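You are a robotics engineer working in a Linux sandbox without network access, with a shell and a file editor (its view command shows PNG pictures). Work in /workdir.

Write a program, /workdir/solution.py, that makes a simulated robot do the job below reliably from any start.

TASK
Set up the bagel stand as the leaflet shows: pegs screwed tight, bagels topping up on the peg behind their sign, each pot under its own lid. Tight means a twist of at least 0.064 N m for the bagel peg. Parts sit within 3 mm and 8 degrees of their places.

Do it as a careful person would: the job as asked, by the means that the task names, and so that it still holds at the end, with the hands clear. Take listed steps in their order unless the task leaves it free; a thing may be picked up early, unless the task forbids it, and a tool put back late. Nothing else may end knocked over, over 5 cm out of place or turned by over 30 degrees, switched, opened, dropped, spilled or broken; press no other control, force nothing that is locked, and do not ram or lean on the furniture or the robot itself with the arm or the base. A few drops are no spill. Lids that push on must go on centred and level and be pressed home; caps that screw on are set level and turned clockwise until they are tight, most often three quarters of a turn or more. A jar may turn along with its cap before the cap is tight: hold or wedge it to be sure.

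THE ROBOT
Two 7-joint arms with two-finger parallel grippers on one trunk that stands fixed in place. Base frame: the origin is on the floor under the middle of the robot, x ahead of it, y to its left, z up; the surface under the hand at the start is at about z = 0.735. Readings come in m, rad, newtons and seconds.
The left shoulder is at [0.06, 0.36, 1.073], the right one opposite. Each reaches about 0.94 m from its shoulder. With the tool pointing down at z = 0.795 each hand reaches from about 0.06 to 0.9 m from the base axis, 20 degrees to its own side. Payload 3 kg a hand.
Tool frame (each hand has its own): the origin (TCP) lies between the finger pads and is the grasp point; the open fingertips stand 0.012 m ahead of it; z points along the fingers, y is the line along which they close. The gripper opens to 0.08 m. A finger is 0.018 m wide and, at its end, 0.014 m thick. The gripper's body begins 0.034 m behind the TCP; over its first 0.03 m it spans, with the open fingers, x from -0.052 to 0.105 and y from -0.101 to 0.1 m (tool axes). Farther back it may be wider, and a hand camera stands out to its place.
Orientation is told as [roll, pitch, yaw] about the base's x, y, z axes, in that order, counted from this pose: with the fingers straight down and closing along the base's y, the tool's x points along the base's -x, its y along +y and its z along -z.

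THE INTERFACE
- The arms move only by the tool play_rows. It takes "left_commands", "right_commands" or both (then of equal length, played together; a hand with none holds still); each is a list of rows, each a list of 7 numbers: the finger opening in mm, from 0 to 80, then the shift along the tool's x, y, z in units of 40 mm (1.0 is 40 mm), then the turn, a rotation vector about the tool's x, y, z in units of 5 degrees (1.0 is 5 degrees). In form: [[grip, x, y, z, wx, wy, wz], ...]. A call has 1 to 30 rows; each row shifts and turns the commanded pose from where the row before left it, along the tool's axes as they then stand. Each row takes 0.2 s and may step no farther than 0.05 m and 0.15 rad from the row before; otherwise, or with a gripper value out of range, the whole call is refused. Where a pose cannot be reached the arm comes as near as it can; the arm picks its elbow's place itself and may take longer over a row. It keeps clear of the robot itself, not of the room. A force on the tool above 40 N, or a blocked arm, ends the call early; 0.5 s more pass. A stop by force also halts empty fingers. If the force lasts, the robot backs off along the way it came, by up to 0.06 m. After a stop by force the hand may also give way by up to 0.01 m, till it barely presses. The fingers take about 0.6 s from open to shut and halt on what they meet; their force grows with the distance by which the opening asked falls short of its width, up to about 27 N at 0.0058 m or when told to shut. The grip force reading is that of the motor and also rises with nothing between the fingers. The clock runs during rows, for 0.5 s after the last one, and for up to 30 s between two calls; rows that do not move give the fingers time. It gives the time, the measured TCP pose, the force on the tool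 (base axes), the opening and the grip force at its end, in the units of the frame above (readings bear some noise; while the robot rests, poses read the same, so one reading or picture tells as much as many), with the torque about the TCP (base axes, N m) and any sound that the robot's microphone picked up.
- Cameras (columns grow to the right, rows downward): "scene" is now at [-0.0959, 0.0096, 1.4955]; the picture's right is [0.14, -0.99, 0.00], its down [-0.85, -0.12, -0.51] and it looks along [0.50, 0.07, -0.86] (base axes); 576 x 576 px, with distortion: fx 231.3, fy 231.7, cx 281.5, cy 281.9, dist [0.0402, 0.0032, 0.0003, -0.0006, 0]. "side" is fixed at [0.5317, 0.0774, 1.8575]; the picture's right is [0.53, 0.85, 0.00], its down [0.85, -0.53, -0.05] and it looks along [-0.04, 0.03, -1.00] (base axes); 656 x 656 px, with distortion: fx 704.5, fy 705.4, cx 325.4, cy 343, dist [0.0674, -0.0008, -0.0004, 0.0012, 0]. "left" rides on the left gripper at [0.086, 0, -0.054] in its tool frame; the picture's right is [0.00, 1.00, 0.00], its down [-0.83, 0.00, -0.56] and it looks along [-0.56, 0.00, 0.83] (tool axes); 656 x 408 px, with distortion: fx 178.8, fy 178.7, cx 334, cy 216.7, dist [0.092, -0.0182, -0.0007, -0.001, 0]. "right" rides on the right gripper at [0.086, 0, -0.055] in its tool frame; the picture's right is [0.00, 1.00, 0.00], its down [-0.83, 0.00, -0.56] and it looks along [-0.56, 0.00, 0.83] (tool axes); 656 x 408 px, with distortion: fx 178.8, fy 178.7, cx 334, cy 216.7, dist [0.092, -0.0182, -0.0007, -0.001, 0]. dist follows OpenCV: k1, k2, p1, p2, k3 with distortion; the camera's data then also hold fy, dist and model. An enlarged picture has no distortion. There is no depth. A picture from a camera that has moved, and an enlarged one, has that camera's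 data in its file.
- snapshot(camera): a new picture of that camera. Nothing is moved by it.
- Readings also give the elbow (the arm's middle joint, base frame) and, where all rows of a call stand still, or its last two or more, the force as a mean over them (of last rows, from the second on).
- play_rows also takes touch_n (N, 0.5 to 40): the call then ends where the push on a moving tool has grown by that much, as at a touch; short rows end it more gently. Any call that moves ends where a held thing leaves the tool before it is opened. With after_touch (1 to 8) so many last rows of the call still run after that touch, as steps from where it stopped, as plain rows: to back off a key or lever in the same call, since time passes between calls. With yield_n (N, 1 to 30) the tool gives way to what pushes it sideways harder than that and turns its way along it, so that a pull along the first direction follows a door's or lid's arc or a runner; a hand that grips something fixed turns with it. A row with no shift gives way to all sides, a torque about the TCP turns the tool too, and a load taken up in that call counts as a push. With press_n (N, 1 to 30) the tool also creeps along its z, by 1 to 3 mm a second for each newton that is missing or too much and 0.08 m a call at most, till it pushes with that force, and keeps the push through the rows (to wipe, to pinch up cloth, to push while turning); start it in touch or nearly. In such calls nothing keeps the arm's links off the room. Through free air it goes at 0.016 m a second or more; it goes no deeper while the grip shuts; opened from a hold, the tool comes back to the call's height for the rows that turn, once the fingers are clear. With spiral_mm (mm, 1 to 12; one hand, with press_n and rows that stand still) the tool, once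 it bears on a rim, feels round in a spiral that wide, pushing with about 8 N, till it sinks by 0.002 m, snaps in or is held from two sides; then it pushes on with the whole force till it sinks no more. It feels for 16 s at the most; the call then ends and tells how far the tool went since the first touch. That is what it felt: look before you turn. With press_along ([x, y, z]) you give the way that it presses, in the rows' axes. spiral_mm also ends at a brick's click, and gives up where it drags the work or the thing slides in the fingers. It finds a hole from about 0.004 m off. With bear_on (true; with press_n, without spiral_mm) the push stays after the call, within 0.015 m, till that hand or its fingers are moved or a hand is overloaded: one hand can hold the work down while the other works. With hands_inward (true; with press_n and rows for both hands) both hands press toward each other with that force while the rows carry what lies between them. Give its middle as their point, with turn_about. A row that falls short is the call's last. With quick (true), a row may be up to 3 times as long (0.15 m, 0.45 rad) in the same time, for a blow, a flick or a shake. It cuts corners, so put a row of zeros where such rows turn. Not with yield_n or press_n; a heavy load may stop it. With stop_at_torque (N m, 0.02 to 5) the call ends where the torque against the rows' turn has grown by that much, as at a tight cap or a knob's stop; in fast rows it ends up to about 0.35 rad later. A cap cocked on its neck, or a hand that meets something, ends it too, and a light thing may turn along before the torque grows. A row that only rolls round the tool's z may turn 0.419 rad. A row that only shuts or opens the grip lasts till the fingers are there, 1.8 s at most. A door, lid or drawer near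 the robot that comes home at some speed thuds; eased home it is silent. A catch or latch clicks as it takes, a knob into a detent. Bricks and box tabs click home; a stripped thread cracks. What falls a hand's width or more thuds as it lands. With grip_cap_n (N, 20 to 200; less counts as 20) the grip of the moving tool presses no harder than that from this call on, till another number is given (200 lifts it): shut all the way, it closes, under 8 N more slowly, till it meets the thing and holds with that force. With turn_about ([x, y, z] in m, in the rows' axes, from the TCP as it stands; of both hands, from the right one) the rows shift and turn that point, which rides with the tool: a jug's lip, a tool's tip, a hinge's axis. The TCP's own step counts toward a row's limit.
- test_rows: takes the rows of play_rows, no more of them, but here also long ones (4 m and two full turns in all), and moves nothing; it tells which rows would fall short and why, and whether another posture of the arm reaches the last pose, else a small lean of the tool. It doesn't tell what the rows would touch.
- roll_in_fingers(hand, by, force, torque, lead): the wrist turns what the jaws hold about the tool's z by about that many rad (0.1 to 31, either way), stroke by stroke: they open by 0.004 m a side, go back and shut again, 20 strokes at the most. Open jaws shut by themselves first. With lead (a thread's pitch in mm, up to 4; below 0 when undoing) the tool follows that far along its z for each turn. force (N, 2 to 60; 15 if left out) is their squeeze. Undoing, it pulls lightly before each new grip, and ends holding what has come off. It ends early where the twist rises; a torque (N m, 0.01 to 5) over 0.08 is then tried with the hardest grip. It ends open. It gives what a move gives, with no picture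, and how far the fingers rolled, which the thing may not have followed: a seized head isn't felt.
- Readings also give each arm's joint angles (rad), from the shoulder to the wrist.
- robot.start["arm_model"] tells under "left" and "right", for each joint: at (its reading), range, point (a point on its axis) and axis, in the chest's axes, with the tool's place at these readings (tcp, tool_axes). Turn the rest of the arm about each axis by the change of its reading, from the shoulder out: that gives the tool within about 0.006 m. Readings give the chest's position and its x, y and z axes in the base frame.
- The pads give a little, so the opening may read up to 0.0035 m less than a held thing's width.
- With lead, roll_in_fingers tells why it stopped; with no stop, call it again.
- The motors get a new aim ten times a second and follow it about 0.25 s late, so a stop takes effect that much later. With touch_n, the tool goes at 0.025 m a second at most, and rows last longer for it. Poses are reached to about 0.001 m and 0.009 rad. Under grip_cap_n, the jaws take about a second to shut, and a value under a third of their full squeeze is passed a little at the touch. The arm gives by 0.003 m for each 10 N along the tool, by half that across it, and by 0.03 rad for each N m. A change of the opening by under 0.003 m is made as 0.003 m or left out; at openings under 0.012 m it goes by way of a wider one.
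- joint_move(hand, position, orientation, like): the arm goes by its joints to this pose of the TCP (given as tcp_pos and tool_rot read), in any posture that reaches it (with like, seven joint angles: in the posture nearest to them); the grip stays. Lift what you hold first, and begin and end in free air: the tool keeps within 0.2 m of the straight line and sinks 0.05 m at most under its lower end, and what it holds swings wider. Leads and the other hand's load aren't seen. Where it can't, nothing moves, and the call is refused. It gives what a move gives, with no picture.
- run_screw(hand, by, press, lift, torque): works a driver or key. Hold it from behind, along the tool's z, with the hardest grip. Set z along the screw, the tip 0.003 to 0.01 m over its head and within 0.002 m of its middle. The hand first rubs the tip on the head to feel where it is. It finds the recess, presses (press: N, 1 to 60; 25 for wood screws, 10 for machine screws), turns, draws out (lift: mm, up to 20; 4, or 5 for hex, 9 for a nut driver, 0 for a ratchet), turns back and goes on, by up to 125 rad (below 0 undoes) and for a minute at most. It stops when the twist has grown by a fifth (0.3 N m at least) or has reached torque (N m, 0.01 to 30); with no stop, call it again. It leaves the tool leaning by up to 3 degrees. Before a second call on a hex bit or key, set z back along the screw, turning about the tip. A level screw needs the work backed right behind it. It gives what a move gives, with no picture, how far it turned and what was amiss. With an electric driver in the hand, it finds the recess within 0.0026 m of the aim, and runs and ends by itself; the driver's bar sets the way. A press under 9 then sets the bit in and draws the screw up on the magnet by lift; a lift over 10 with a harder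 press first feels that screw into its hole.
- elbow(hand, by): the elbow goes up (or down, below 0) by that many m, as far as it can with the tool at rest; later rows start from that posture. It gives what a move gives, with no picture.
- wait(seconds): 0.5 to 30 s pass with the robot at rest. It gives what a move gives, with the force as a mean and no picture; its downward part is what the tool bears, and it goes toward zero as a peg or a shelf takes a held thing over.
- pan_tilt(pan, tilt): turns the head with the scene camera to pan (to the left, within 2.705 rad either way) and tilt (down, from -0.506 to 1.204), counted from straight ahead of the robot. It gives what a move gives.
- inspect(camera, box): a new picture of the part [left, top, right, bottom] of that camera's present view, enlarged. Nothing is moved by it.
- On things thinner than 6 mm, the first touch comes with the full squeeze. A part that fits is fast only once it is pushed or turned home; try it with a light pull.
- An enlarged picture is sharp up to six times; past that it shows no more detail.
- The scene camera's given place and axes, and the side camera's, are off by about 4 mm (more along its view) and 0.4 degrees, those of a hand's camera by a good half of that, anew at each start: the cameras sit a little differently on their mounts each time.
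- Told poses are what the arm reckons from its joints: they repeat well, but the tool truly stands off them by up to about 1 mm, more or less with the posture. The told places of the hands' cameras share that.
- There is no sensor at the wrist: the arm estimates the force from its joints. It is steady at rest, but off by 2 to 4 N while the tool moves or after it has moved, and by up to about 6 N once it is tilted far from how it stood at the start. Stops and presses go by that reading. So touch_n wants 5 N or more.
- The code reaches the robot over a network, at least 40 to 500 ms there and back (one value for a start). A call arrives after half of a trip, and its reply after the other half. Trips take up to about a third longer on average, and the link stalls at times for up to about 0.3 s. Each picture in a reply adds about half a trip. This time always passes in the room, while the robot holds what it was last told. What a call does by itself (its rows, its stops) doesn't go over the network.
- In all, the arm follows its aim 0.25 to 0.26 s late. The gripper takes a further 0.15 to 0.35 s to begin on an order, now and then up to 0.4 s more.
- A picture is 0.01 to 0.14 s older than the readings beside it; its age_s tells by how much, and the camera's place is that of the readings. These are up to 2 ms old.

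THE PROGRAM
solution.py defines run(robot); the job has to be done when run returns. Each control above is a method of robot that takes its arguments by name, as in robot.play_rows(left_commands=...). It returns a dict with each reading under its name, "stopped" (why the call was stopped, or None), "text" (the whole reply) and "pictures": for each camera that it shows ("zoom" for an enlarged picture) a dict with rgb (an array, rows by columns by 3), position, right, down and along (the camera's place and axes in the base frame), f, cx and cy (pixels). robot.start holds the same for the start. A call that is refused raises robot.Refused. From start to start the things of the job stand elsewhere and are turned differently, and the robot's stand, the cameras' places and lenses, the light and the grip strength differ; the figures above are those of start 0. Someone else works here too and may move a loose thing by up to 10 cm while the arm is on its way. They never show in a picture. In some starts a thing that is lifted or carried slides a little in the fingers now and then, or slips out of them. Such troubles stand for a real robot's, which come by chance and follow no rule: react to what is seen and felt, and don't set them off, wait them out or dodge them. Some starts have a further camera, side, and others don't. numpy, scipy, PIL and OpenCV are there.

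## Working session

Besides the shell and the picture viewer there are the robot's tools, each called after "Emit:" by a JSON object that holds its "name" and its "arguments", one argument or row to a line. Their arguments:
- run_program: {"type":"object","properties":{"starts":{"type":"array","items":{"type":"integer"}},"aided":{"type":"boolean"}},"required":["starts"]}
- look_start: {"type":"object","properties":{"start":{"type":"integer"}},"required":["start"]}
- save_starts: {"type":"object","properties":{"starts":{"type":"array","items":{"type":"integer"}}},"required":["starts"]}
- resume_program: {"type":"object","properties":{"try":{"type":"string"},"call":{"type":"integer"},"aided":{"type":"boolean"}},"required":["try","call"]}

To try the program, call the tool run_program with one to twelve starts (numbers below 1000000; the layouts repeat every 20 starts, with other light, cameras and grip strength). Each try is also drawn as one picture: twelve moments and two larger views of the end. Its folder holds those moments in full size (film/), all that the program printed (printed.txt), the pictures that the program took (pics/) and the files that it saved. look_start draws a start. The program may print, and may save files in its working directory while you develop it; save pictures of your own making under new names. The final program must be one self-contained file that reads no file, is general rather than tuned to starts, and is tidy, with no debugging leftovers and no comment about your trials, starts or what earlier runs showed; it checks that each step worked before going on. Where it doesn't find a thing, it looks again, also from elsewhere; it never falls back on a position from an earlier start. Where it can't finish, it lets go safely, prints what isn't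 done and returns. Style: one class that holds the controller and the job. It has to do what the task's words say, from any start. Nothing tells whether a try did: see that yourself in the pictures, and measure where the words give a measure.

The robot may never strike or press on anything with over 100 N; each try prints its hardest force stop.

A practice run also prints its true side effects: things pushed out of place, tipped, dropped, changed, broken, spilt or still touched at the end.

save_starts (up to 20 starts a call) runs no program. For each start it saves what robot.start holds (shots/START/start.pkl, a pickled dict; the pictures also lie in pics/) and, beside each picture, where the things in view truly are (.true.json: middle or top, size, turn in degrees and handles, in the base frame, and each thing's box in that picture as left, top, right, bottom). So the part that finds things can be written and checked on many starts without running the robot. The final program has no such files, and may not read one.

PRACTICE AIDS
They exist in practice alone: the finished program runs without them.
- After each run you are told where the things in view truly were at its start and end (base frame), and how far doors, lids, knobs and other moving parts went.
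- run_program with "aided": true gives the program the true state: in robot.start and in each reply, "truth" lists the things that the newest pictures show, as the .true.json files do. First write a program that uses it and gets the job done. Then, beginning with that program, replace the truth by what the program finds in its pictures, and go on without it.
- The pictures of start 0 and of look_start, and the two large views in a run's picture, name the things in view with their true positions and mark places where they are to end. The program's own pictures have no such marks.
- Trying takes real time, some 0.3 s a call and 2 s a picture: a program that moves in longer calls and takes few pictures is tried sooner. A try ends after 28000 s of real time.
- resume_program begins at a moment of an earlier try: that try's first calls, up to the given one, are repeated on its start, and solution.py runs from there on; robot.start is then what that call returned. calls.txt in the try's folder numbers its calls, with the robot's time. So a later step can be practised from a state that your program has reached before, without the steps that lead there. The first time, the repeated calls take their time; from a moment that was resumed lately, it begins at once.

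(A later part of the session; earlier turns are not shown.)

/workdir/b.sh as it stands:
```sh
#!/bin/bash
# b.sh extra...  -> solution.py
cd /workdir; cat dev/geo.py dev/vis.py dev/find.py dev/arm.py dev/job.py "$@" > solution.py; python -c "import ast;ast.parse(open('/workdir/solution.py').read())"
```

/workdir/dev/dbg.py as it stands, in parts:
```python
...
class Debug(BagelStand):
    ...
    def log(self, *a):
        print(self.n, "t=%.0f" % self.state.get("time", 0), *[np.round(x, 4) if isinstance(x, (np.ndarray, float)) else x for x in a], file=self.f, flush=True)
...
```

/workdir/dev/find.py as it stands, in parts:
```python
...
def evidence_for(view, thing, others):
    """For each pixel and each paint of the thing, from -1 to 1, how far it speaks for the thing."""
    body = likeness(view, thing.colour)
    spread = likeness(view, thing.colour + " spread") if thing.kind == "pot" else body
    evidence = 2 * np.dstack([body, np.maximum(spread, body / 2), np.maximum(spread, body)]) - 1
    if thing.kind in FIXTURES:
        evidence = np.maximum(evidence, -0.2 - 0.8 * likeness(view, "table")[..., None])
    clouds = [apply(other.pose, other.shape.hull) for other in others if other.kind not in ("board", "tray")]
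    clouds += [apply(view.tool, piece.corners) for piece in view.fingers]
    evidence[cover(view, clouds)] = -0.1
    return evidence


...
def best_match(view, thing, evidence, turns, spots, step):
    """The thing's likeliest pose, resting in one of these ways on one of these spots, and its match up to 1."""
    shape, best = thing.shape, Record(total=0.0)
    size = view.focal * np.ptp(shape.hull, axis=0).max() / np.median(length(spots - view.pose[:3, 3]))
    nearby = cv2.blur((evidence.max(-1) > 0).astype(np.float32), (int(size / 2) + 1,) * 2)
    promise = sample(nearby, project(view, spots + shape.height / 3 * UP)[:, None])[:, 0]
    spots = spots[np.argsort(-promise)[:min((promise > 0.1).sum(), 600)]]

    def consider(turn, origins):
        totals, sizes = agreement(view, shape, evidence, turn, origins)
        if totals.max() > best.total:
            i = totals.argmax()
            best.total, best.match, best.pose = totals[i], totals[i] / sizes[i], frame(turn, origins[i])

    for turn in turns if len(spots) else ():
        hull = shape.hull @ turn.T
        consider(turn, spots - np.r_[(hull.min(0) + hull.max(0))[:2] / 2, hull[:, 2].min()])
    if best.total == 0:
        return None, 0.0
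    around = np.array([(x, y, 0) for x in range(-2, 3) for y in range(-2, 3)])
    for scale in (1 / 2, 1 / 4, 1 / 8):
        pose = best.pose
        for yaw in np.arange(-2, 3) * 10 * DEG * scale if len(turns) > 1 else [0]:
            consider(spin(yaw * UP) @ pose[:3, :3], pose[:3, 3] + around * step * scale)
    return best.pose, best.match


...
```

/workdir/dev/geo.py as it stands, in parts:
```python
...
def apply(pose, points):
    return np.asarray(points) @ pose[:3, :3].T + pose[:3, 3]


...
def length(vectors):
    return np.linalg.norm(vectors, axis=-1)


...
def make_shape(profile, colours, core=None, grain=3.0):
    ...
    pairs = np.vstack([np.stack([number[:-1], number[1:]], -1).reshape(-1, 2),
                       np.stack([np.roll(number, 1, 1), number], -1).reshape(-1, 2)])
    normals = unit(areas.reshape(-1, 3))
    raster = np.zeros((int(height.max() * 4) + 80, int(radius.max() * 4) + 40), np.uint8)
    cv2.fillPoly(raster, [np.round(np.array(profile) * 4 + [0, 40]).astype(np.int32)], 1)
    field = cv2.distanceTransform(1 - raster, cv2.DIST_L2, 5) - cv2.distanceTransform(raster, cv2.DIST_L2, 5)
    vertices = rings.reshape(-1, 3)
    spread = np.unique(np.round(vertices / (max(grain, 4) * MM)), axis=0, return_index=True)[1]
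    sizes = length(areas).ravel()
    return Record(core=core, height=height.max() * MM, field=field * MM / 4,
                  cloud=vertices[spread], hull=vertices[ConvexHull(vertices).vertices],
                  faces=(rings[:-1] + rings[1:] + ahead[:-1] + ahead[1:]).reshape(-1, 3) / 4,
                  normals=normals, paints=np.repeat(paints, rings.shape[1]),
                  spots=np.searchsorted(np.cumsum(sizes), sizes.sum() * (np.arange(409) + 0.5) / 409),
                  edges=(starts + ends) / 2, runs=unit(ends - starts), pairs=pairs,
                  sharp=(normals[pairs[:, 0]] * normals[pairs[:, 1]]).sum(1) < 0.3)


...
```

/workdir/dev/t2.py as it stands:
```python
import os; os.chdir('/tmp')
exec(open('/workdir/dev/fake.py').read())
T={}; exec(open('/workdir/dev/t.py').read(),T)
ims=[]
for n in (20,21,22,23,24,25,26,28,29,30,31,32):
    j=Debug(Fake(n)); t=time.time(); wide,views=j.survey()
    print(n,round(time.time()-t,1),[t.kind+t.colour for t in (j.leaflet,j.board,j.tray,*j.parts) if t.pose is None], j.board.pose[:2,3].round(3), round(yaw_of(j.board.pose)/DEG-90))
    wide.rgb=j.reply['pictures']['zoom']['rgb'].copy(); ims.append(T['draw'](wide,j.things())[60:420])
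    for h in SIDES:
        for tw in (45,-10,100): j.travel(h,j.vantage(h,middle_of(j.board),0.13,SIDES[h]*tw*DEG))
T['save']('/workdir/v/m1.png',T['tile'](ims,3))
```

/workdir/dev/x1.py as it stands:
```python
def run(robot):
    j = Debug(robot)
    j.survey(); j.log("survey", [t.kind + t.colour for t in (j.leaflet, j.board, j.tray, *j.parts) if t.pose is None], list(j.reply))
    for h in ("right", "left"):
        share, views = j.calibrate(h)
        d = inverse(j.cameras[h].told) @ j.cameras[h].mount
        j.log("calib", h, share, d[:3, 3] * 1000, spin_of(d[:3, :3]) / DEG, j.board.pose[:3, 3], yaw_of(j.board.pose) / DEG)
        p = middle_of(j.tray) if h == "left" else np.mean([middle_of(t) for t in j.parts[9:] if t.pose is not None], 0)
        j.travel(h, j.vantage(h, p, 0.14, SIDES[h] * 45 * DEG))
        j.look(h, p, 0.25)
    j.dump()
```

View /workdir/v/m1.png

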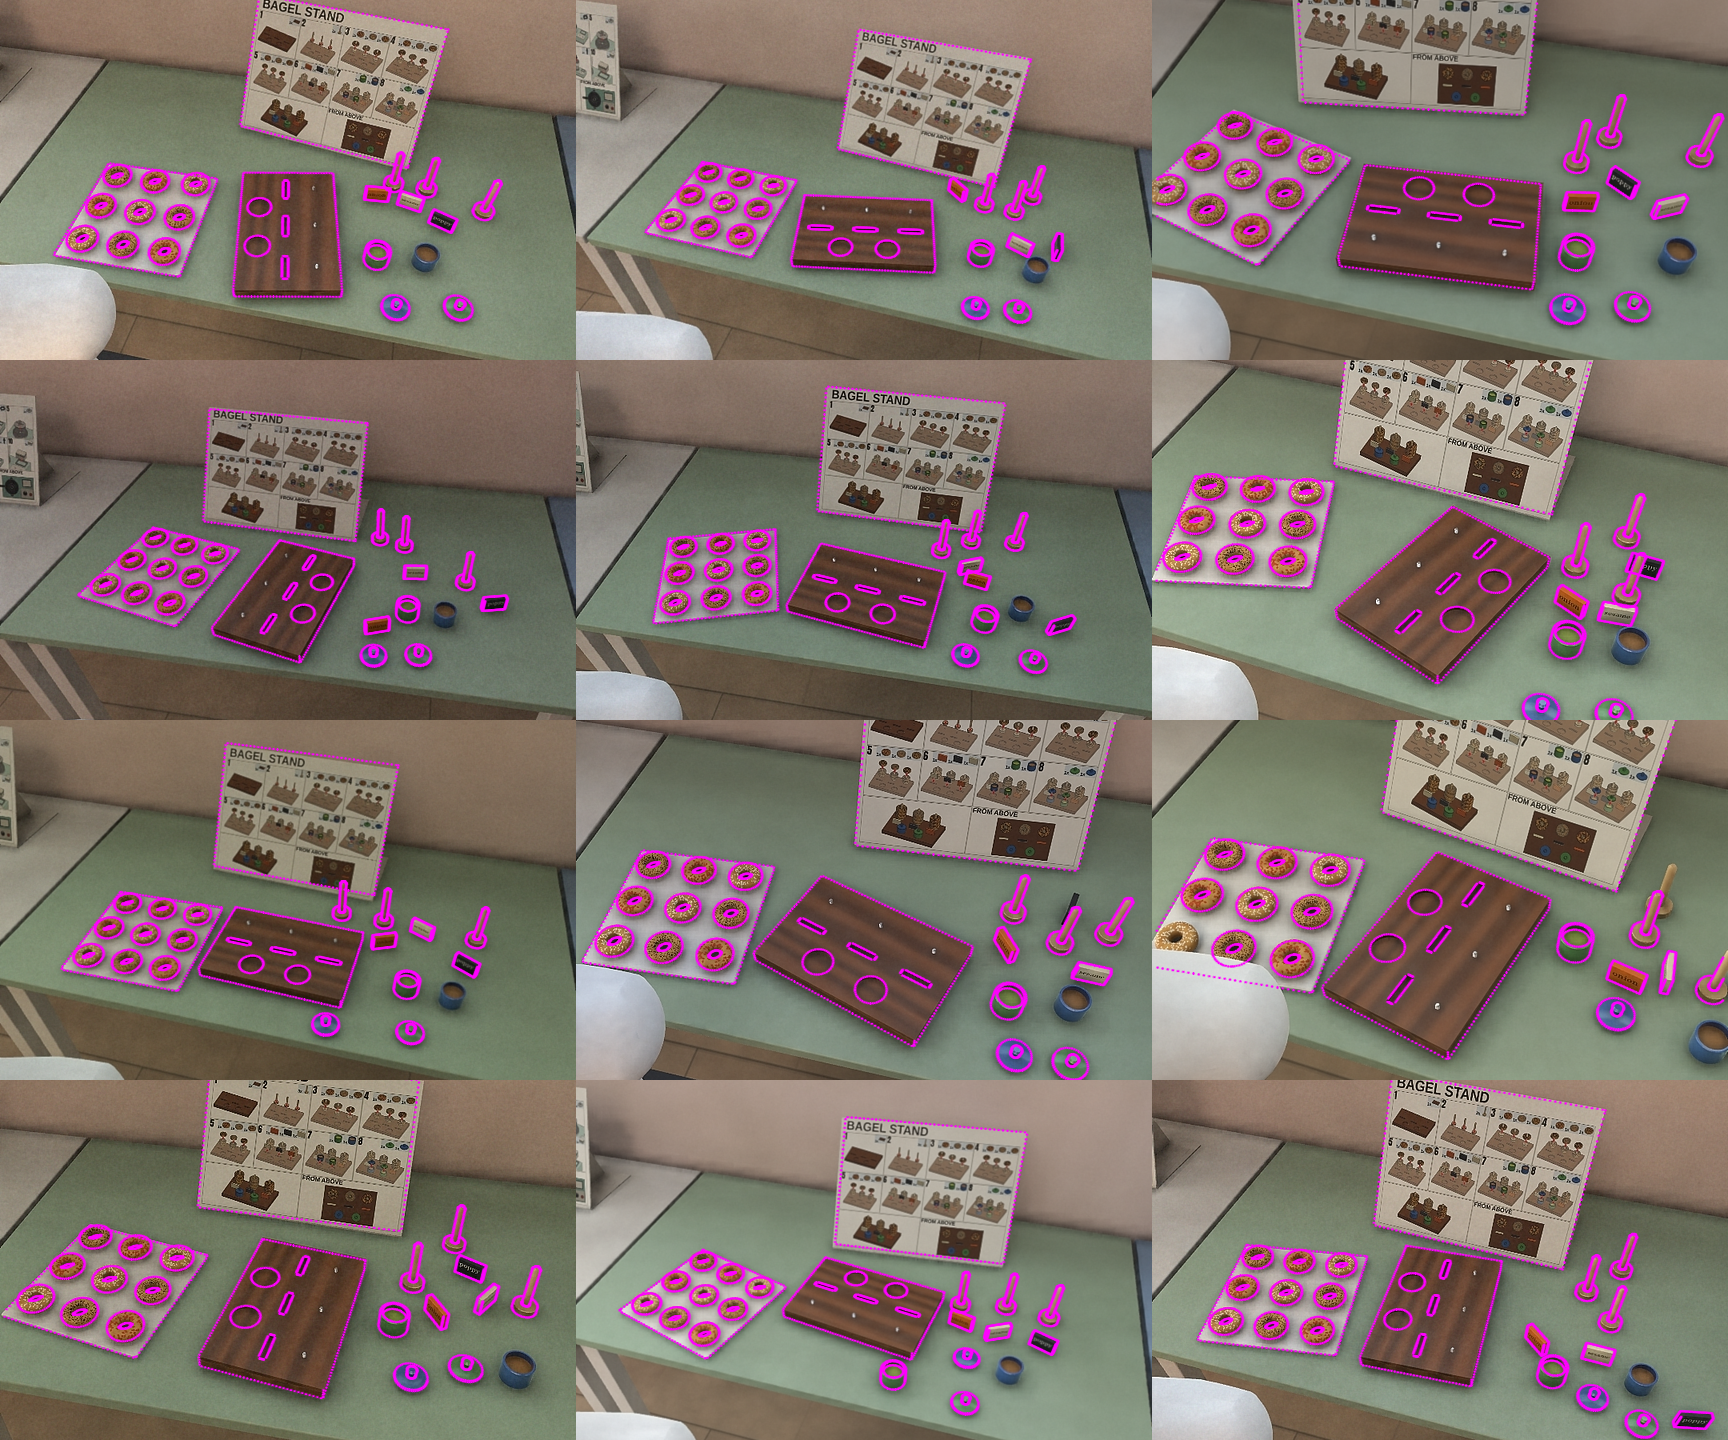

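```bash
cd /workdir && python - <<'E'
s=open('dev/find.py').read()
s=s.replace("(evidence.max(-1) > 0)","(evidence[..., 0] > 0)")
s=s.replace('''    clouds = [apply(other.pose, other.shape.hull) for other in others if other.kind not in ("board", "tray")]''','''    clouds = [apply(other.pose, chunk) for other in others if other.kind not in ("board", "tray")
              for chunk in other.shape.chunks]''')
open('dev/find.py','w').write(s)
s=open('dev/geo.py').read()
s=s.replace('''    sizes = length(areas).ravel()
''','''    sizes = length(areas).ravel()
    chunks = [rings[radius > radius.max() / 2].reshape(-1, 3), rings[radius <= radius.max() / 2].reshape(-1, 3)]
''').replace('''                  faces=(rings''','''                  chunks=[chunk[ConvexHull(chunk).vertices] for chunk in chunks],
                  faces=(rings''')
open('dev/geo.py','w').write(s)
E
./b.sh dev/dbg.py dev/x1.py; python dev/t2.py
```

```text
20 4.9 [] [0.481 0.136] -258
21 6.1 [] [0.617 0.215] -168
22 5.1 [] [0.528 0.155] 6
23 6.1 [] [0.631 0.274] -102
24 5.5 [] [0.58  0.107] -188
25 6.1 [] [0.567 0.223] -109
26 5.4 [] [0.634 0.257] -182
28 4.5 [] [0.424 0.136] -198
29 4.8 ['bageldough', 'pegbeech', 'signpoppy'] [0.451 0.248] 79
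30 5.8 [] [0.674 0.144] 83
31 6.6 [] [0.711 0.246] -9
32 5.2 [] [0.57  0.233] -267
```

Emit:
{"name": "run_program", "arguments": {
  "starts": [100,101,102,103,104,105,106,107,108,109,110,111]
}}

```text
start 100: the program ran to its end; ended at 48 s after 26 calls; force stops 0; side effects: none; picture: runs/007_start100/film.png
truly, at the start (base frame, m): bagel board middle [0.48, 0.133, 0.751], turned -168.0 degrees; sesame bagel middle [0.46, 0.448, 0.752], turned -89.0 degrees; sesame bagel middle [0.371, 0.534, 0.752], turned -19.0 degrees; sesame bagel middle [0.561, 0.359, 0.752], turned -133.0 degrees; sesame sign middle [0.603, -0.109, 0.752], turned -103.0 degrees; poppy bagel middle [0.547, 0.538, 0.752], turned -64.0 degrees; poppy bagel middle [0.372, 0.446, 0.752], turned 6.0 degrees; poppy bagel middle [0.462, 0.36, 0.752], turned 76.0 degrees; poppy sign middle [0.563, -0.176, 0.752], turned -112.0 degrees; onion bagel middle [0.374, 0.358, 0.752], turned -39.0 degrees; onion bagel middle [0.459, 0.536, 0.752], turned 31.0 degrees; onion bagel middle [0.548, 0.45, 0.752], turned 101.0 degrees; onion sign middle [0.61, -0.036, 0.752], turned -84.0 degrees; blue spread pot middle [0.464, -0.144, 0.752], turned -98.0 degrees; blue pot lid middle [0.349, -0.096, 0.748], turned -95.0 degrees; green spread pot middle [0.45, -0.051, 0.752], turned -71.0 degrees
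truly, at the end (base frame, m): bagel board middle [0.48, 0.133, 0.751], turned -168.0 degrees; sesame bagel middle [0.46, 0.448, 0.752], turned -89.0 degrees; sesame bagel middle [0.371, 0.534, 0.752], turned -19.0 degrees; sesame bagel middle [0.561, 0.359, 0.752], turned -133.0 degrees; sesame sign middle [0.603, -0.109, 0.752], turned -103.0 degrees; poppy bagel middle [0.547, 0.538, 0.752], turned -64.0 degrees; poppy bagel middle [0.372, 0.446, 0.752], turned 6.0 degrees; poppy bagel middle [0.462, 0.36, 0.752], turned 76.0 degrees; poppy sign middle [0.563, -0.176, 0.752], turned -112.0 degrees; onion bagel middle [0.374, 0.358, 0.752], turned -39.0 degrees; onion bagel middle [0.459, 0.536, 0.752], turned 31.0 degrees; onion bagel middle [0.548, 0.45, 0.752], turned 101.0 degrees; onion sign middle [0.61, -0.036, 0.752], turned -84.0 degrees; blue spread pot middle [0.464, -0.144, 0.752], turned -98.0 degrees; blue pot lid middle [0.349, -0.096, 0.748], turned -95.0 degrees; green spread pot middle [0.45, -0.051, 0.752], turned -71.0 degrees

start 101: the program ran to its end; ended at 56 s after 26 calls; force stops 0; side effects: none; picture: runs/007_start101/film.png
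truly, at the start (base frame, m): bagel board middle [0.622, 0.217, 0.751], turned -78.0 degrees; sesame bagel middle [0.621, 0.565, 0.752], turned -90.0 degrees; sesame bagel middle [0.534, 0.653, 0.752], turned -20.0 degrees; sesame bagel middle [0.709, 0.476, 0.752], turned 50.0 degrees; sesame sign middle [0.67, -0.118, 0.752], turned -113.0 degrees; poppy bagel middle [0.71, 0.652, 0.752], turned -65.0 degrees; poppy bagel middle [0.533, 0.565, 0.752], turned 5.0 degrees; poppy bagel middle [0.621, 0.477, 0.752], turned 75.0 degrees; poppy sign middle [0.689, -0.197, 0.752], turned -178.0 degrees; onion bagel middle [0.533, 0.477, 0.752], turned -40.0 degrees; onion bagel middle [0.622, 0.653, 0.752], turned 30.0 degrees; onion bagel middle [0.709, 0.564, 0.752], turned 100.0 degrees; onion sign middle [0.814, 0.038, 0.752], turned -127.0 degrees; blue spread pot middle [0.608, -0.153, 0.752], turned -78.0 degrees; blue pot lid middle [0.486, -0.045, 0.748], turned -90.0 degrees; green spread pot middle [0.623, -0.038, 0.752], turned -109.0 degrees
truly, at the end (base frame, m): bagel board middle [0.622, 0.217, 0.751], turned -78.0 degrees; sesame bagel middle [0.621, 0.565, 0.752], turned -90.0 degrees; sesame bagel middle [0.534, 0.653, 0.752], turned -20.0 degrees; sesame bagel middle [0.709, 0.476, 0.752], turned 50.0 degrees; sesame sign middle [0.67, -0.118, 0.752], turned -113.0 degrees; poppy bagel middle [0.71, 0.652, 0.752], turned -65.0 degrees; poppy bagel middle [0.533, 0.565, 0.752], turned 5.0 degrees; poppy bagel middle [0.621, 0.477, 0.752], turned 75.0 degrees; poppy sign middle [0.689, -0.197, 0.752], turned -178.0 degrees; onion bagel middle [0.533, 0.477, 0.752], turned -40.0 degrees; onion bagel middle [0.622, 0.653, 0.752], turned 30.0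 degrees; onion bagel middle [0.709, 0.564, 0.752], turned 100.0 degrees; onion sign middle [0.814, 0.038, 0.752], turned -127.0 degrees; blue spread pot middle [0.608, -0.153, 0.752], turned -78.0 degrees; blue pot lid middle [0.486, -0.045, 0.748], turned -90.0 degrees; green spread pot middle [0.623, -0.038, 0.752], turned -109.0 degrees

start 102: the program ran to its end; ended at 50 s after 26 calls; force stops 0; side effects: none; picture: runs/007_start102/film.png
truly, at the start (base frame, m): bagel board middle [0.516, 0.158, 0.751], turned 95.0 degrees; sesame bagel middle [0.537, 0.509, 0.752], turned -105.0 degrees; sesame bagel middle [0.476, 0.617, 0.752], turned -35.0 degrees; sesame bagel middle [0.599, 0.401, 0.752], turned 35.0 degrees; sesame sign middle [0.63, -0.185, 0.752], turned -60.0 degrees; poppy bagel middle [0.645, 0.57, 0.752], turned -80.0 degrees; poppy bagel middle [0.453, 0.532, 0.752], turned -10.0 degrees; poppy bagel middle [0.514, 0.424, 0.752], turned 60.0 degrees; poppy sign middle [0.666, -0.109, 0.752], turned -123.0 degrees; onion bagel middle [0.429, 0.447, 0.752], turned -55.0 degrees; onion bagel middle [0.561, 0.593, 0.752], turned 15.0 degrees; onion bagel middle [0.622, 0.485, 0.752], turned 85.0 degrees; onion sign middle [0.609, -0.047, 0.752], turned -79.0 degrees; blue spread pot middle [0.533, -0.2, 0.752], turned -74.0 degrees; blue pot lid middle [0.407, -0.052, 0.748], turned -96.0 degrees; green spread pot middle [0.506, -0.052, 0.752], turned -13.0 degrees
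truly, at the end (base frame, m): bagel board middle [0.516, 0.158, 0.751], turned 95.0 degrees; sesame bagel middle [0.537, 0.509, 0.752], turned -105.0 degrees; sesame bagel middle [0.476, 0.617, 0.752], turned -35.0 degrees; sesame bagel middle [0.599, 0.401, 0.752], turned 35.0 degrees; sesame sign middle [0.63, -0.185, 0.752], turned -60.0 degrees; poppy bagel middle [0.645, 0.57, 0.752], turned -80.0 degrees; poppy bagel middle [0.453, 0.532, 0.752], turned -10.0 degrees; poppy bagel middle [0.514, 0.424, 0.752], turned 60.0 degrees; poppy sign middle [0.666, -0.109, 0.752], turned -123.0 degrees; onion bagel middle [0.429, 0.447, 0.752], turned -55.0 degrees; onion bagel middle [0.561, 0.593, 0.752], turned 15.0 degrees; onion bagel middle [0.622, 0.485, 0.752], turned 85.0 degrees; onion sign middle [0.609, -0.047, 0.752], turned -79.0 degrees; blue spread pot middle [0.533, -0.2, 0.752], turned -74.0 degrees; blue pot lid middle [0.407, -0.052, 0.748], turned -96.0 degrees; green spread pot middle [0.506, -0.052, 0.752], turned -13.0 degrees

start 103: the program ran to its end; ended at 53 s after 26 calls; force stops 0; side effects: none; picture: runs/007_start103/film.png
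truly, at the start (base frame, m): bagel board middle [0.632, 0.279, 0.751], turned -12.0 degrees; sesame bagel middle [0.666, 0.598, 0.752], turned -101.0 degrees; sesame bagel middle [0.596, 0.701, 0.752], turned -31.0 degrees; sesame bagel middle [0.736, 0.495, 0.752], turned 39.0 degrees; sesame sign middle [0.74, 0.003, 0.752], turned -82.0 degrees; poppy bagel middle [0.769, 0.667, 0.752], turned -76.0 degrees; poppy bagel middle [0.58, 0.615, 0.752], turned -6.0 degrees; poppy bagel middle [0.649, 0.511, 0.752], turned 64.0 degrees; poppy sign middle [0.67, -0.175, 0.752], turned -72.0 degrees; onion bagel middle [0.563, 0.528, 0.752], turned -51.0 degrees; onion bagel middle [0.683, 0.684, 0.752], turned 19.0 degrees; onion bagel middle [0.752, 0.581, 0.752], turned 89.0 degrees; onion sign middle [0.57, 0.072, 0.752], turned -70.0 degrees; blue spread pot middle [0.62, -0.067, 0.752], turned -85.0 degrees; blue pot lid middle [0.5, 0.071, 0.748], turned -86.0 degrees; green spread pot middle [0.624, 0.013, 0.752], turned -87.0 degrees
truly, at the end (base frame, m): bagel board middle [0.632, 0.279, 0.751], turned -12.0 degrees; sesame bagel middle [0.666, 0.598, 0.752], turned -101.0 degrees; sesame bagel middle [0.596, 0.701, 0.752], turned -31.0 degrees; sesame bagel middle [0.736, 0.495, 0.752], turned 39.0 degrees; sesame sign middle [0.74, 0.003, 0.752], turned -82.0 degrees; poppy bagel middle [0.769, 0.667, 0.752], turned -76.0 degrees; poppy bagel middle [0.58, 0.615, 0.752], turned -6.0 degrees; poppy bagel middle [0.649, 0.511, 0.752], turned 64.0 degrees; poppy sign middle [0.67, -0.175, 0.752], turned -72.0 degrees; onion bagel middle [0.563, 0.528, 0.752], turned -51.0 degrees; onion bagel middle [0.683, 0.684, 0.752], turned 19.0 degrees; onion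 bagel middle [0.752, 0.581, 0.752], turned 89.0 degrees; onion sign middle [0.57, 0.072, 0.752], turned -70.0 degrees; blue spread pot middle [0.62, -0.067, 0.752], turned -85.0 degrees; blue pot lid middle [0.5, 0.071, 0.748], turned -86.0 degrees; green spread pot middle [0.624, 0.013, 0.752], turned -87.0 degrees

start 104: the program ran to its end; ended at 55 s after 26 calls; force stops 0; side effects: none; picture: runs/007_start104/film.png
truly, at the start (base frame, m): bagel board middle [0.581, 0.111, 0.751], turned -98.0 degrees; sesame bagel middle [0.585, 0.461, 0.752], turned -72.0 degrees; sesame bagel middle [0.474, 0.518, 0.752], turned -2.0 degrees; sesame bagel middle [0.696, 0.404, 0.752], turned 68.0 degrees; sesame sign middle [0.696, -0.109, 0.752], turned -66.0 degrees; poppy bagel middle [0.642, 0.571, 0.752], turned -47.0 degrees; poppy bagel middle [0.501, 0.434, 0.752], turned 23.0 degrees; poppy bagel middle [0.612, 0.377, 0.752], turned 93.0 degrees; poppy sign middle [0.555, -0.296, 0.752], turned -64.0 degrees; onion bagel middle [0.528, 0.35, 0.752], turned -22.0 degrees; onion bagel middle [0.558, 0.545, 0.752], turned 48.0 degrees; onion bagel middle [0.669, 0.488, 0.752], turned 118.0 degrees; onion sign middle [0.654, -0.126, 0.752], turned -100.0 degrees; blue spread pot middle [0.586, -0.218, 0.752], turned -77.0 degrees; blue pot lid middle [0.453, -0.106, 0.748], turned -80.0 degrees; green spread pot middle [0.544, -0.142, 0.752], turned -98.0 degrees
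truly, at the end (base frame, m): bagel board middle [0.581, 0.111, 0.751], turned -98.0 degrees; sesame bagel middle [0.585, 0.461, 0.752], turned -72.0 degrees; sesame bagel middle [0.474, 0.518, 0.752], turned -2.0 degrees; sesame bagel middle [0.696, 0.404, 0.752], turned 68.0 degrees; sesame sign middle [0.696, -0.109, 0.752], turned -66.0 degrees; poppy bagel middle [0.642, 0.571, 0.752], turned -47.0 degrees; poppy bagel middle [0.501, 0.434, 0.752], turned 23.0 degrees; poppy bagel middle [0.612, 0.377, 0.752], turned 93.0 degrees; poppy sign middle [0.555, -0.296, 0.752], turned -64.0 degrees; onion bagel middle [0.528, 0.35, 0.752], turned -22.0 degrees; onion bagel middle [0.558, 0.545, 0.752], turned 48.0 degrees; onion bagel middle [0.669, 0.488, 0.752], turned 118.0 degrees; onion sign middle [0.654, -0.126, 0.752], turned -100.0 degrees; blue spread pot middle [0.586, -0.218, 0.752], turned -77.0 degrees; blue pot lid middle [0.453, -0.106, 0.748], turned -80.0 degrees; green spread pot middle [0.544, -0.142, 0.752], turned -98.0 degrees

start 105: the program ran to its end; ended at 57 s after 26 calls; force stops 0; side effects: none; picture: runs/007_start105/film.png
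truly, at the start (base frame, m): bagel board middle [0.562, 0.227, 0.751], turned -19.0 degrees; sesame bagel middle [0.585, 0.596, 0.752], turned -74.0 degrees; sesame bagel middle [0.476, 0.656, 0.752], turned -4.0 degrees; sesame bagel middle [0.694, 0.535, 0.752], turned 66.0 degrees; sesame sign middle [0.593, -0.039, 0.752], turned -84.0 degrees; poppy bagel middle [0.646, 0.705, 0.752], turned -49.0 degrees; poppy bagel middle [0.501, 0.571, 0.752], turned 21.0 degrees; poppy bagel middle [0.61, 0.511, 0.752], turned 91.0 degrees; poppy sign middle [0.709, -0.064, 0.752], turned -91.0 degrees; onion bagel middle [0.525, 0.487, 0.752], turned -24.0 degrees; onion bagel middle [0.561, 0.68, 0.752], turned 46.0 degrees; onion bagel middle [0.67, 0.62, 0.752], turned 116.0 degrees; onion sign middle [0.594, 0.033, 0.752], turned -114.0 degrees; blue spread pot middle [0.538, -0.068, 0.752], turned -83.0 degrees; blue pot lid middle [0.394, 0.03, 0.748], turned -89.0 degrees; green spread pot middle [0.519, 0.022, 0.752], turned -108.0 degrees
truly, at the end (base frame, m): bagel board middle [0.562, 0.227, 0.751], turned -19.0 degrees; sesame bagel middle [0.585, 0.596, 0.752], turned -74.0 degrees; sesame bagel middle [0.476, 0.656, 0.752], turned -4.0 degrees; sesame bagel middle [0.694, 0.535, 0.752], turned 66.0 degrees; sesame sign middle [0.593, -0.039, 0.752], turned -84.0 degrees; poppy bagel middle [0.646, 0.705, 0.752], turned -49.0 degrees; poppy bagel middle [0.501, 0.571, 0.752], turned 21.0 degrees; poppy bagel middle [0.61, 0.511, 0.752], turned 91.0 degrees; poppy sign middle [0.709, -0.064, 0.752], turned -91.0 degrees; onion bagel middle [0.525, 0.487, 0.752], turned -24.0 degrees; onion bagel middle [0.561, 0.68, 0.752], turned 46.0 degrees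; onion bagel middle [0.67, 0.62, 0.752], turned 116.0 degrees; onion sign middle [0.594, 0.033, 0.752], turned -114.0 degrees; blue spread pot middle [0.538, -0.068, 0.752], turned -83.0 degrees; blue pot lid middle [0.394, 0.03, 0.748], turned -89.0 degrees; green spread pot middle [0.519, 0.022, 0.752], turned -108.0 degrees

start 106: the program ran to its end; ended at 57 s after 27 calls; force stops 0; side effects: none; picture: runs/007_start106/film.png
truly, at the start (base frame, m): bagel board middle [0.646, 0.253, 0.751], turned -92.0 degrees; sesame bagel middle [0.626, 0.566, 0.752], turned -89.0 degrees; sesame bagel middle [0.537, 0.652, 0.752], turned -19.0 degrees; sesame bagel middle [0.716, 0.479, 0.752], turned 51.0 degrees; sesame sign middle [0.791, -0.028, 0.752], turned -115.0 degrees; poppy bagel middle [0.713, 0.655, 0.752], turned -64.0 degrees; poppy bagel middle [0.538, 0.564, 0.752], turned 6.0 degrees; poppy bagel middle [0.628, 0.478, 0.752], turned 76.0 degrees; poppy sign middle [0.705, -0.126, 0.752], turned -117.0 degrees; onion bagel middle [0.54, 0.476, 0.752], turned -39.0 degrees; onion bagel middle [0.625, 0.654, 0.752], turned 31.0 degrees; onion bagel middle [0.714, 0.567, 0.752], turned 101.0 degrees; onion sign middle [0.733, 0.049, 0.752], turned -68.0 degrees; blue spread pot middle [0.611, -0.102, 0.752], turned -114.0 degrees; blue pot lid middle [0.488, 0.125, 0.748], turned 84.0 degrees; green spread pot middle [0.618, -0.012, 0.752], turned -98.0 degrees
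truly, at the end (base frame, m): bagel board middle [0.646, 0.253, 0.751], turned -92.0 degrees; sesame bagel middle [0.626, 0.566, 0.752], turned -89.0 degrees; sesame bagel middle [0.537, 0.652, 0.752], turned -19.0 degrees; sesame bagel middle [0.716, 0.479, 0.752], turned 51.0 degrees; sesame sign middle [0.791, -0.028, 0.752], turned -115.0 degrees; poppy bagel middle [0.713, 0.655, 0.752], turned -64.0 degrees; poppy bagel middle [0.538, 0.564, 0.752], turned 6.0 degrees; poppy bagel middle [0.628, 0.478, 0.752], turned 76.0 degrees; poppy sign middle [0.705, -0.126, 0.752], turned -117.0 degrees; onion bagel middle [0.54, 0.476, 0.752], turned -39.0 degrees; onion bagel middle [0.625, 0.654, 0.752], turned 31.0 degrees; onion bagel middle [0.714, 0.567, 0.752], turned 101.0 degrees; onion sign middle [0.733, 0.049, 0.752], turned -68.0 degrees; blue spread pot middle [0.611, -0.102, 0.752], turned -114.0 degrees; blue pot lid middle [0.488, 0.125, 0.748], turned 84.0 degrees; green spread pot middle [0.618, -0.012, 0.752], turned -98.0 degrees

start 107: the program ran to its end; ended at 55 s after 26 calls; force stops 0; side effects: none; picture: runs/007_start107/film.png
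truly, at the start (base frame, m): bagel board middle [0.505, 0.17, 0.751], turned 69.0 degrees; sesame bagel middle [0.46, 0.517, 0.752], turned -84.0 degrees; sesame bagel middle [0.363, 0.595, 0.752], turned -14.0 degrees; sesame bagel middle [0.557, 0.44, 0.752], turned 56.0 degrees; sesame sign middle [0.513, -0.146, 0.752], turned 65.0 degrees; poppy bagel middle [0.538, 0.615, 0.752], turned -59.0 degrees; poppy bagel middle [0.373, 0.507, 0.752], turned 11.0 degrees; poppy bagel middle [0.47, 0.43, 0.752], turned 81.0 degrees; poppy sign middle [0.601, -0.108, 0.752], turned 31.0 degrees; onion bagel middle [0.383, 0.42, 0.752], turned -34.0 degrees; onion bagel middle [0.45, 0.605, 0.752], turned 36.0 degrees; onion bagel middle [0.548, 0.527, 0.752], turned 106.0 degrees; onion sign middle [0.595, -0.061, 0.752], turned 160.0 degrees; blue spread pot middle [0.449, -0.204, 0.752], turned -85.0 degrees; blue pot lid middle [0.379, -0.067, 0.748], turned -63.0 degrees; green spread pot middle [0.46, -0.052, 0.752], turned -88.0 degrees
truly, at the end (base frame, m): bagel board middle [0.505, 0.17, 0.751], turned 69.0 degrees; sesame bagel middle [0.46, 0.517, 0.752], turned -84.0 degrees; sesame bagel middle [0.363, 0.595, 0.752], turned -14.0 degrees; sesame bagel middle [0.557, 0.44, 0.752], turned 56.0 degrees; sesame sign middle [0.513, -0.146, 0.752], turned 65.0 degrees; poppy bagel middle [0.538, 0.615, 0.752], turned -59.0 degrees; poppy bagel middle [0.373, 0.507, 0.752], turned 11.0 degrees; poppy bagel middle [0.47, 0.43, 0.752], turned 81.0 degrees; poppy sign middle [0.601, -0.108, 0.752], turned 31.0 degrees; onion bagel middle [0.383, 0.42, 0.752], turned -34.0 degrees; onion bagel middle [0.45, 0.605, 0.752], turned 36.0 degrees; onion bagel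 middle [0.548, 0.527, 0.752], turned 106.0 degrees; onion sign middle [0.595, -0.061, 0.752], turned 160.0 degrees; blue spread pot middle [0.449, -0.204, 0.752], turned -85.0 degrees; blue pot lid middle [0.379, -0.067, 0.748], turned -63.0 degrees; green spread pot middle [0.46, -0.052, 0.752], turned -88.0 degrees

start 108: the program ran to its end; ended at 48 s after 26 calls; force stops 0; side effects: none; picture: runs/007_start108/film.png
truly, at the start (base frame, m): bagel board middle [0.431, 0.135, 0.751], turned -108.0 degrees; sesame bagel middle [0.451, 0.464, 0.752], turned -86.0 degrees; sesame bagel middle [0.357, 0.546, 0.752], turned -16.0 degrees; sesame bagel middle [0.545, 0.383, 0.752], turned 54.0 degrees; sesame sign middle [0.474, -0.228, 0.752], turned -93.0 degrees; poppy bagel middle [0.532, 0.558, 0.752], turned -61.0 degrees; poppy bagel middle [0.363, 0.458, 0.752], turned 9.0 degrees; poppy bagel middle [0.457, 0.376, 0.752], turned 79.0 degrees; poppy sign middle [0.602, -0.193, 0.752], turned -13.0 degrees; onion bagel middle [0.369, 0.37, 0.752], turned -36.0 degrees; onion bagel middle [0.444, 0.552, 0.752], turned 34.0 degrees; onion bagel middle [0.538, 0.471, 0.752], turned 104.0 degrees; onion sign middle [0.5, -0.091, 0.752], turned 35.0 degrees; blue spread pot middle [0.411, -0.2, 0.752], turned -85.0 degrees; blue pot lid middle [0.308, -0.122, 0.748], turned -92.0 degrees; green spread pot middle [0.392, -0.104, 0.752], turned -85.0 degrees
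truly, at the end (base frame, m): bagel board middle [0.431, 0.135, 0.751], turned -108.0 degrees; sesame bagel middle [0.451, 0.464, 0.752], turned -86.0 degrees; sesame bagel middle [0.357, 0.546, 0.752], turned -16.0 degrees; sesame bagel middle [0.545, 0.383, 0.752], turned 54.0 degrees; sesame sign middle [0.474, -0.228, 0.752], turned -93.0 degrees; poppy bagel middle [0.532, 0.558, 0.752], turned -61.0 degrees; poppy bagel middle [0.363, 0.458, 0.752], turned 9.0 degrees; poppy bagel middle [0.457, 0.376, 0.752], turned 79.0 degrees; poppy sign middle [0.602, -0.193, 0.752], turned -13.0 degrees; onion bagel middle [0.369, 0.37, 0.752], turned -36.0 degrees; onion bagel middle [0.444, 0.552, 0.752], turned 34.0 degrees; onion bagel middle [0.538, 0.471, 0.752], turned 104.0 degrees; onion sign middle [0.5, -0.091, 0.752], turned 35.0 degrees; blue spread pot middle [0.411, -0.2, 0.752], turned -85.0 degrees; blue pot lid middle [0.308, -0.122, 0.748], turned -92.0 degrees; green spread pot middle [0.392, -0.104, 0.752], turned -85.0 degrees

start 109: the program ran to its end; ended at 52 s after 26 calls; force stops 0; side effects: none; picture: runs/007_start109/film.png
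truly, at the start (base frame, m): bagel board middle [0.442, 0.248, 0.751], turned 169.0 degrees; sesame bagel middle [0.425, 0.541, 0.752], turned -82.0 degrees; sesame bagel middle [0.326, 0.616, 0.752], turned -12.0 degrees; sesame bagel middle [0.524, 0.465, 0.752], turned 58.0 degrees; sesame sign middle [0.495, -0.07, 0.752], turned 5.0 degrees; poppy bagel middle [0.501, 0.64, 0.752], turned -57.0 degrees; poppy bagel middle [0.338, 0.529, 0.752], turned 13.0 degrees; poppy bagel middle [0.437, 0.453, 0.752], turned 83.0 degrees; poppy sign middle [0.413, -0.209, 0.752], turned -144.0 degrees; onion bagel middle [0.35, 0.442, 0.752], turned -32.0 degrees; onion bagel middle [0.413, 0.628, 0.752], turned 38.0 degrees; onion bagel middle [0.512, 0.552, 0.752], turned 108.0 degrees; onion sign middle [0.469, -0.016, 0.752], turned -102.0 degrees; blue spread pot middle [0.401, -0.139, 0.752], turned -76.0 degrees; blue pot lid middle [0.411, -0.015, 0.748], turned -69.0 degrees; green spread pot middle [0.505, 0.066, 0.752], turned 28.0 degrees
truly, at the end (base frame, m): bagel board middle [0.442, 0.248, 0.751], turned 169.0 degrees; sesame bagel middle [0.425, 0.541, 0.752], turned -82.0 degrees; sesame bagel middle [0.326, 0.616, 0.752], turned -12.0 degrees; sesame bagel middle [0.524, 0.465, 0.752], turned 58.0 degrees; sesame sign middle [0.495, -0.07, 0.752], turned 5.0 degrees; poppy bagel middle [0.501, 0.64, 0.752], turned -57.0 degrees; poppy bagel middle [0.338, 0.529, 0.752], turned 13.0 degrees; poppy bagel middle [0.437, 0.453, 0.752], turned 83.0 degrees; poppy sign middle [0.413, -0.209, 0.752], turned -144.0 degrees; onion bagel middle [0.35, 0.442, 0.752], turned -32.0 degrees; onion bagel middle [0.413, 0.628, 0.752], turned 38.0 degrees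; onion bagel middle [0.512, 0.552, 0.752], turned 108.0 degrees; onion sign middle [0.469, -0.016, 0.752], turned -102.0 degrees; blue spread pot middle [0.401, -0.139, 0.752], turned -76.0 degrees; blue pot lid middle [0.411, -0.015, 0.748], turned -69.0 degrees; green spread pot middle [0.505, 0.066, 0.752], turned 28.0 degrees

start 110: the program ran to its end; ended at 57 s after 26 calls; force stops 0; side effects: none; picture: runs/007_start110/film.png
truly, at the start (base frame, m): bagel board middle [0.664, 0.143, 0.751], turned 173.0 degrees; sesame bagel middle [0.671, 0.469, 0.752], turned -100.0 degrees; sesame bagel middle [0.599, 0.57, 0.752], turned -30.0 degrees; sesame bagel middle [0.743, 0.368, 0.752], turned 40.0 degrees; sesame sign middle [0.745, -0.185, 0.752], turned 144.0 degrees; poppy bagel middle [0.773, 0.541, 0.752], turned -75.0 degrees; poppy bagel middle [0.584, 0.484, 0.752], turned -5.0 degrees; poppy bagel middle [0.657, 0.382, 0.752], turned 65.0 degrees; poppy sign middle [0.818, -0.16, 0.752], turned -116.0 degrees; onion bagel middle [0.57, 0.397, 0.752], turned -50.0 degrees; onion bagel middle [0.686, 0.556, 0.752], turned 20.0 degrees; onion bagel middle [0.758, 0.455, 0.752], turned 90.0 degrees; onion sign middle [0.699, -0.1, 0.752], turned 35.0 degrees; blue spread pot middle [0.601, -0.22, 0.752], turned -83.0 degrees; blue pot lid middle [0.564, -0.063, 0.748], turned 50.0 degrees; green spread pot middle [0.667, -0.031, 0.752], turned -112.0 degrees
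truly, at the end (base frame, m): bagel board middle [0.664, 0.143, 0.751], turned 173.0 degrees; sesame bagel middle [0.671, 0.469, 0.752], turned -100.0 degrees; sesame bagel middle [0.599, 0.57, 0.752], turned -30.0 degrees; sesame bagel middle [0.743, 0.368, 0.752], turned 40.0 degrees; sesame sign middle [0.745, -0.185, 0.752], turned 144.0 degrees; poppy bagel middle [0.773, 0.541, 0.752], turned -75.0 degrees; poppy bagel middle [0.584, 0.484, 0.752], turned -5.0 degrees; poppy bagel middle [0.657, 0.382, 0.752], turned 65.0 degrees; poppy sign middle [0.818, -0.16, 0.752], turned -116.0 degrees; onion bagel middle [0.57, 0.397, 0.752], turned -50.0 degrees; onion bagel middle [0.686, 0.556, 0.752], turned 20.0 degrees; onion bagel middle [0.758, 0.455, 0.752], turned 90.0 degrees; onion sign middle [0.699, -0.1, 0.752], turned 35.0 degrees; blue spread pot middle [0.601, -0.22, 0.752], turned -83.0 degrees; blue pot lid middle [0.564, -0.063, 0.748], turned 50.0 degrees; green spread pot middle [0.667, -0.031, 0.752], turned -112.0 degrees

start 111: the program ran to its end; ended at 55 s after 26 calls; force stops 0; side effects: none; picture: runs/007_start111/film.png
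truly, at the start (base frame, m): bagel board middle [0.699, 0.239, 0.751], turned 81.0 degrees; sesame bagel middle [0.626, 0.594, 0.752], turned -106.0 degrees; sesame bagel middle [0.566, 0.704, 0.752], turned -36.0 degrees; sesame bagel middle [0.685, 0.485, 0.752], turned 34.0 degrees; sesame sign middle [0.692, -0.053, 0.752], turned -65.0 degrees; poppy bagel middle [0.735, 0.654, 0.752], turned -81.0 degrees; poppy bagel middle [0.541, 0.619, 0.752], turned -11.0 degrees; poppy bagel middle [0.601, 0.51, 0.752], turned 59.0 degrees; poppy sign middle [0.687, -0.145, 0.752], turned -110.0 degrees; onion bagel middle [0.516, 0.535, 0.752], turned -56.0 degrees; onion bagel middle [0.65, 0.679, 0.752], turned 14.0 degrees; onion bagel middle [0.71, 0.57, 0.752], turned 84.0 degrees; onion sign middle [0.704, 0.027, 0.752], turned -105.0 degrees; blue spread pot middle [0.593, -0.085, 0.752], turned -76.0 degrees; blue pot lid middle [0.61, 0.0, 0.748], turned 64.0 degrees; green spread pot middle [0.519, 0.13, 0.752], turned 75.0 degrees
truly, at the end (base frame, m): bagel board middle [0.699, 0.239, 0.751], turned 81.0 degrees; sesame bagel middle [0.626, 0.594, 0.752], turned -106.0 degrees; sesame bagel middle [0.566, 0.704, 0.752], turned -36.0 degrees; sesame bagel middle [0.685, 0.485, 0.752], turned 34.0 degrees; sesame sign middle [0.692, -0.053, 0.752], turned -65.0 degrees; poppy bagel middle [0.735, 0.654, 0.752], turned -81.0 degrees; poppy bagel middle [0.541, 0.619, 0.752], turned -11.0 degrees; poppy bagel middle [0.601, 0.51, 0.752], turned 59.0 degrees; poppy sign middle [0.687, -0.145, 0.752], turned -110.0 degrees; onion bagel middle [0.516, 0.535, 0.752], turned -56.0 degrees; onion bagel middle [0.65, 0.679, 0.752], turned 14.0 degrees;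 onion bagel middle [0.71, 0.57, 0.752], turned 84.0 degrees; onion sign middle [0.704, 0.027, 0.752], turned -105.0 degrees; blue spread pot middle [0.593, -0.085, 0.752], turned -76.0 degrees; blue pot lid middle [0.61, 0.0, 0.748], turned 64.0 degrees; green spread pot middle [0.519, 0.13, 0.752], turned 75.0 degrees
```

```bash
cd /workdir
for s in 100 101 102 103 104 105 106 107 108 109 110 111; do cut -c1-150 runs/007_start$s/log.txt | sed 's/\[.stopped.*//' ; done; head -1 runs/007_start100/log.txt | cut -c1-400; ls runs/007_start100/pics | grep png
```

```text
8 t=10 survey [] 
15 t=27 calib right 0.971 [5.179  2.6198 1.6578] [-0.2782 -0.6663  1.3434] [0.4803 0.1332 0.7349] -169.8649
24 t=45 calib left 0.9722 [-0.2644  1.3738 -1.8484] [ 0.3736 -0.4709  0.3575] [0.4801 0.1331 0.7349] -168.7644
8 t=10 survey ['bageldough', 'bageldough'] 
15 t=31 calib right 0.9464 [-1.8468 -1.7014  2.8371] [ 0.1055  0.2404 -0.4625] [0.6213 0.2169 0.7349] -77.4738
24 t=52 calib left 0.9532 [0.3275 0.6007 1.7375] [ 0.2705 -0.3425  0.2726] [0.6217 0.2168 0.7349] -78.1577
8 t=10 survey ['bageldough', 'bageldough', 'bageldough', 'bageldough', 'bageldough'] 
15 t=28 calib right 0.9803 [1.4849 1.841  6.4354] [-0.1125 -0.0763  0.2684] [0.5164 0.1577 0.735 ] 94.7452
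24 t=47 calib left 0.9758 [-3.6752  0.3339  1.9403] [ 0.1251  0.5394 -0.43  ] [0.5164 0.157  0.735 ] 95.6974
8 t=9 survey ['bageldough', 'bageldough'] 
15 t=30 calib right 0.9469 [-3.1782 -0.6254  2.4921] [-0.1557  0.6035 -1.7736] [0.6296 0.28   0.7351] -9.9015
24 t=49 calib left 0.9765 [-2.9317 -1.5702 -1.0613] [-0.0948  0.9417 -1.2879] [0.6312 0.2791 0.7351] -10.0339
8 t=10 survey [] 
15 t=30 calib right 0.9782 [-0.5059 -0.944   2.1037] [-0.2154 -0.0264  0.0934] [0.5819 0.1107 0.7351] -98.4576
24 t=50 calib left 0.9825 [ 0.2203 -1.7407 -4.5969] [ 0.0228 -0.1833  0.5911] [0.5807 0.1106 0.7351] -98.5822
8 t=11 survey ['leafletleaflet'] 
15 t=32 calib right 0.9871 [ 2.8046 -0.947  -1.5136] [0.1335 0.0693 0.0585] [0.5635 0.2266 0.7349] -18.9271
24 t=52 calib left 0.9756 [-3.3111  1.7105 -3.2147] [ 0.1908  0.1836 -0.2343] [0.5626 0.2274 0.7349] -18.6179
8 t=10 survey ['bageldough'] 
15 t=31 calib right 0.9358 [-2.5055  1.2538  3.1313] [ 0.3305  0.4554 -1.0953] [0.6455 0.2542 0.7351] -91.3619
25 t=53 calib left 0.9697 [-0.6282  3.7736  2.0246] [-0.2086  0.2357 -0.1559] [0.6459 0.2534 0.7351] -92.3548
8 t=11 survey [] 
15 t=31 calib right 0.9735 [-0.6979 -3.4418 -3.1076] [-0.0379 -0.1286  0.2308] [0.5055 0.1696 0.7349] 68.941
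24 t=51 calib left 0.9802 [ 3.6943 -1.2266 -5.2907] [0.1489 0.0211 0.3805] [0.5046 0.1696 0.7349] 68.9262
8 t=10 survey [] 
15 t=27 calib right 0.9742 [ 0.6884 -0.9652  3.6487] [-0.0131  0.1362  0.0723] [0.4303 0.1359 0.735 ] -108.4253
24 t=44 calib left 0.9802 [-1.2963 -3.1476  1.7659] [0.2694 0.0775 0.0054] [0.4304 0.1348 0.7351] -108.5403
8 t=11 survey ['leafletleaflet', 'bageldough', 'bageldough', 'bageldough', 'bageldough', 'bageldough', 'bageldough', 'bageldough'] 
15 t=30 calib right 0.9823 [1.6948 1.6119 1.4377] [ 0.2244 -0.0333  0.6012] [0.4425 0.2487 0.735 ] 168.2711
24 t=49 calib left 0.9927 [-3.2997  0.3566  5.2611] [0.015  0.2571 0.133 ] [0.4414 0.248  0.735 ] 168.5809
8 t=9 survey [] 
15 t=32 calib right 0.9806 [ 0.4958 -0.4111 -2.7812] [0.1253 0.2823 0.0093] [0.6631 0.1437 0.7351] 173.415
24 t=53 calib left 0.9822 [ 0.6634  1.9329 -0.353 ] [ 0.0313 -0.0689  0.4689] [0.6632 0.1432 0.7351] 172.7923
8 t=10 survey [] 
15 t=31 calib right 0.9351 [-1.7278  0.2104  0.9125] [-0.1261  0.4099 -0.6649] [0.6998 0.2389 0.7349] 82.0655
24 t=50 calib left 0.9818 [-0.9156 -0.299   2.5006] [ 0.4332  0.1607 -0.0748] [0.7    0.2389 0.7349] 81.6053
8 t=10 survey [] ['stopped', 'text', '3.72 times; it has an f, cx and cy of its own', 'pictures']
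000_left.png
000_right.png
000_scene.png
000_side.png
006_zoom.png
007_zoom.png
008_zoom.png
010_zoom.png
014_zoom.png
016_zoom.png
019_zoom.png
021_zoom.png
025_zoom.png
028_zoom.png
030_zoom.png
033_zoom.png
```

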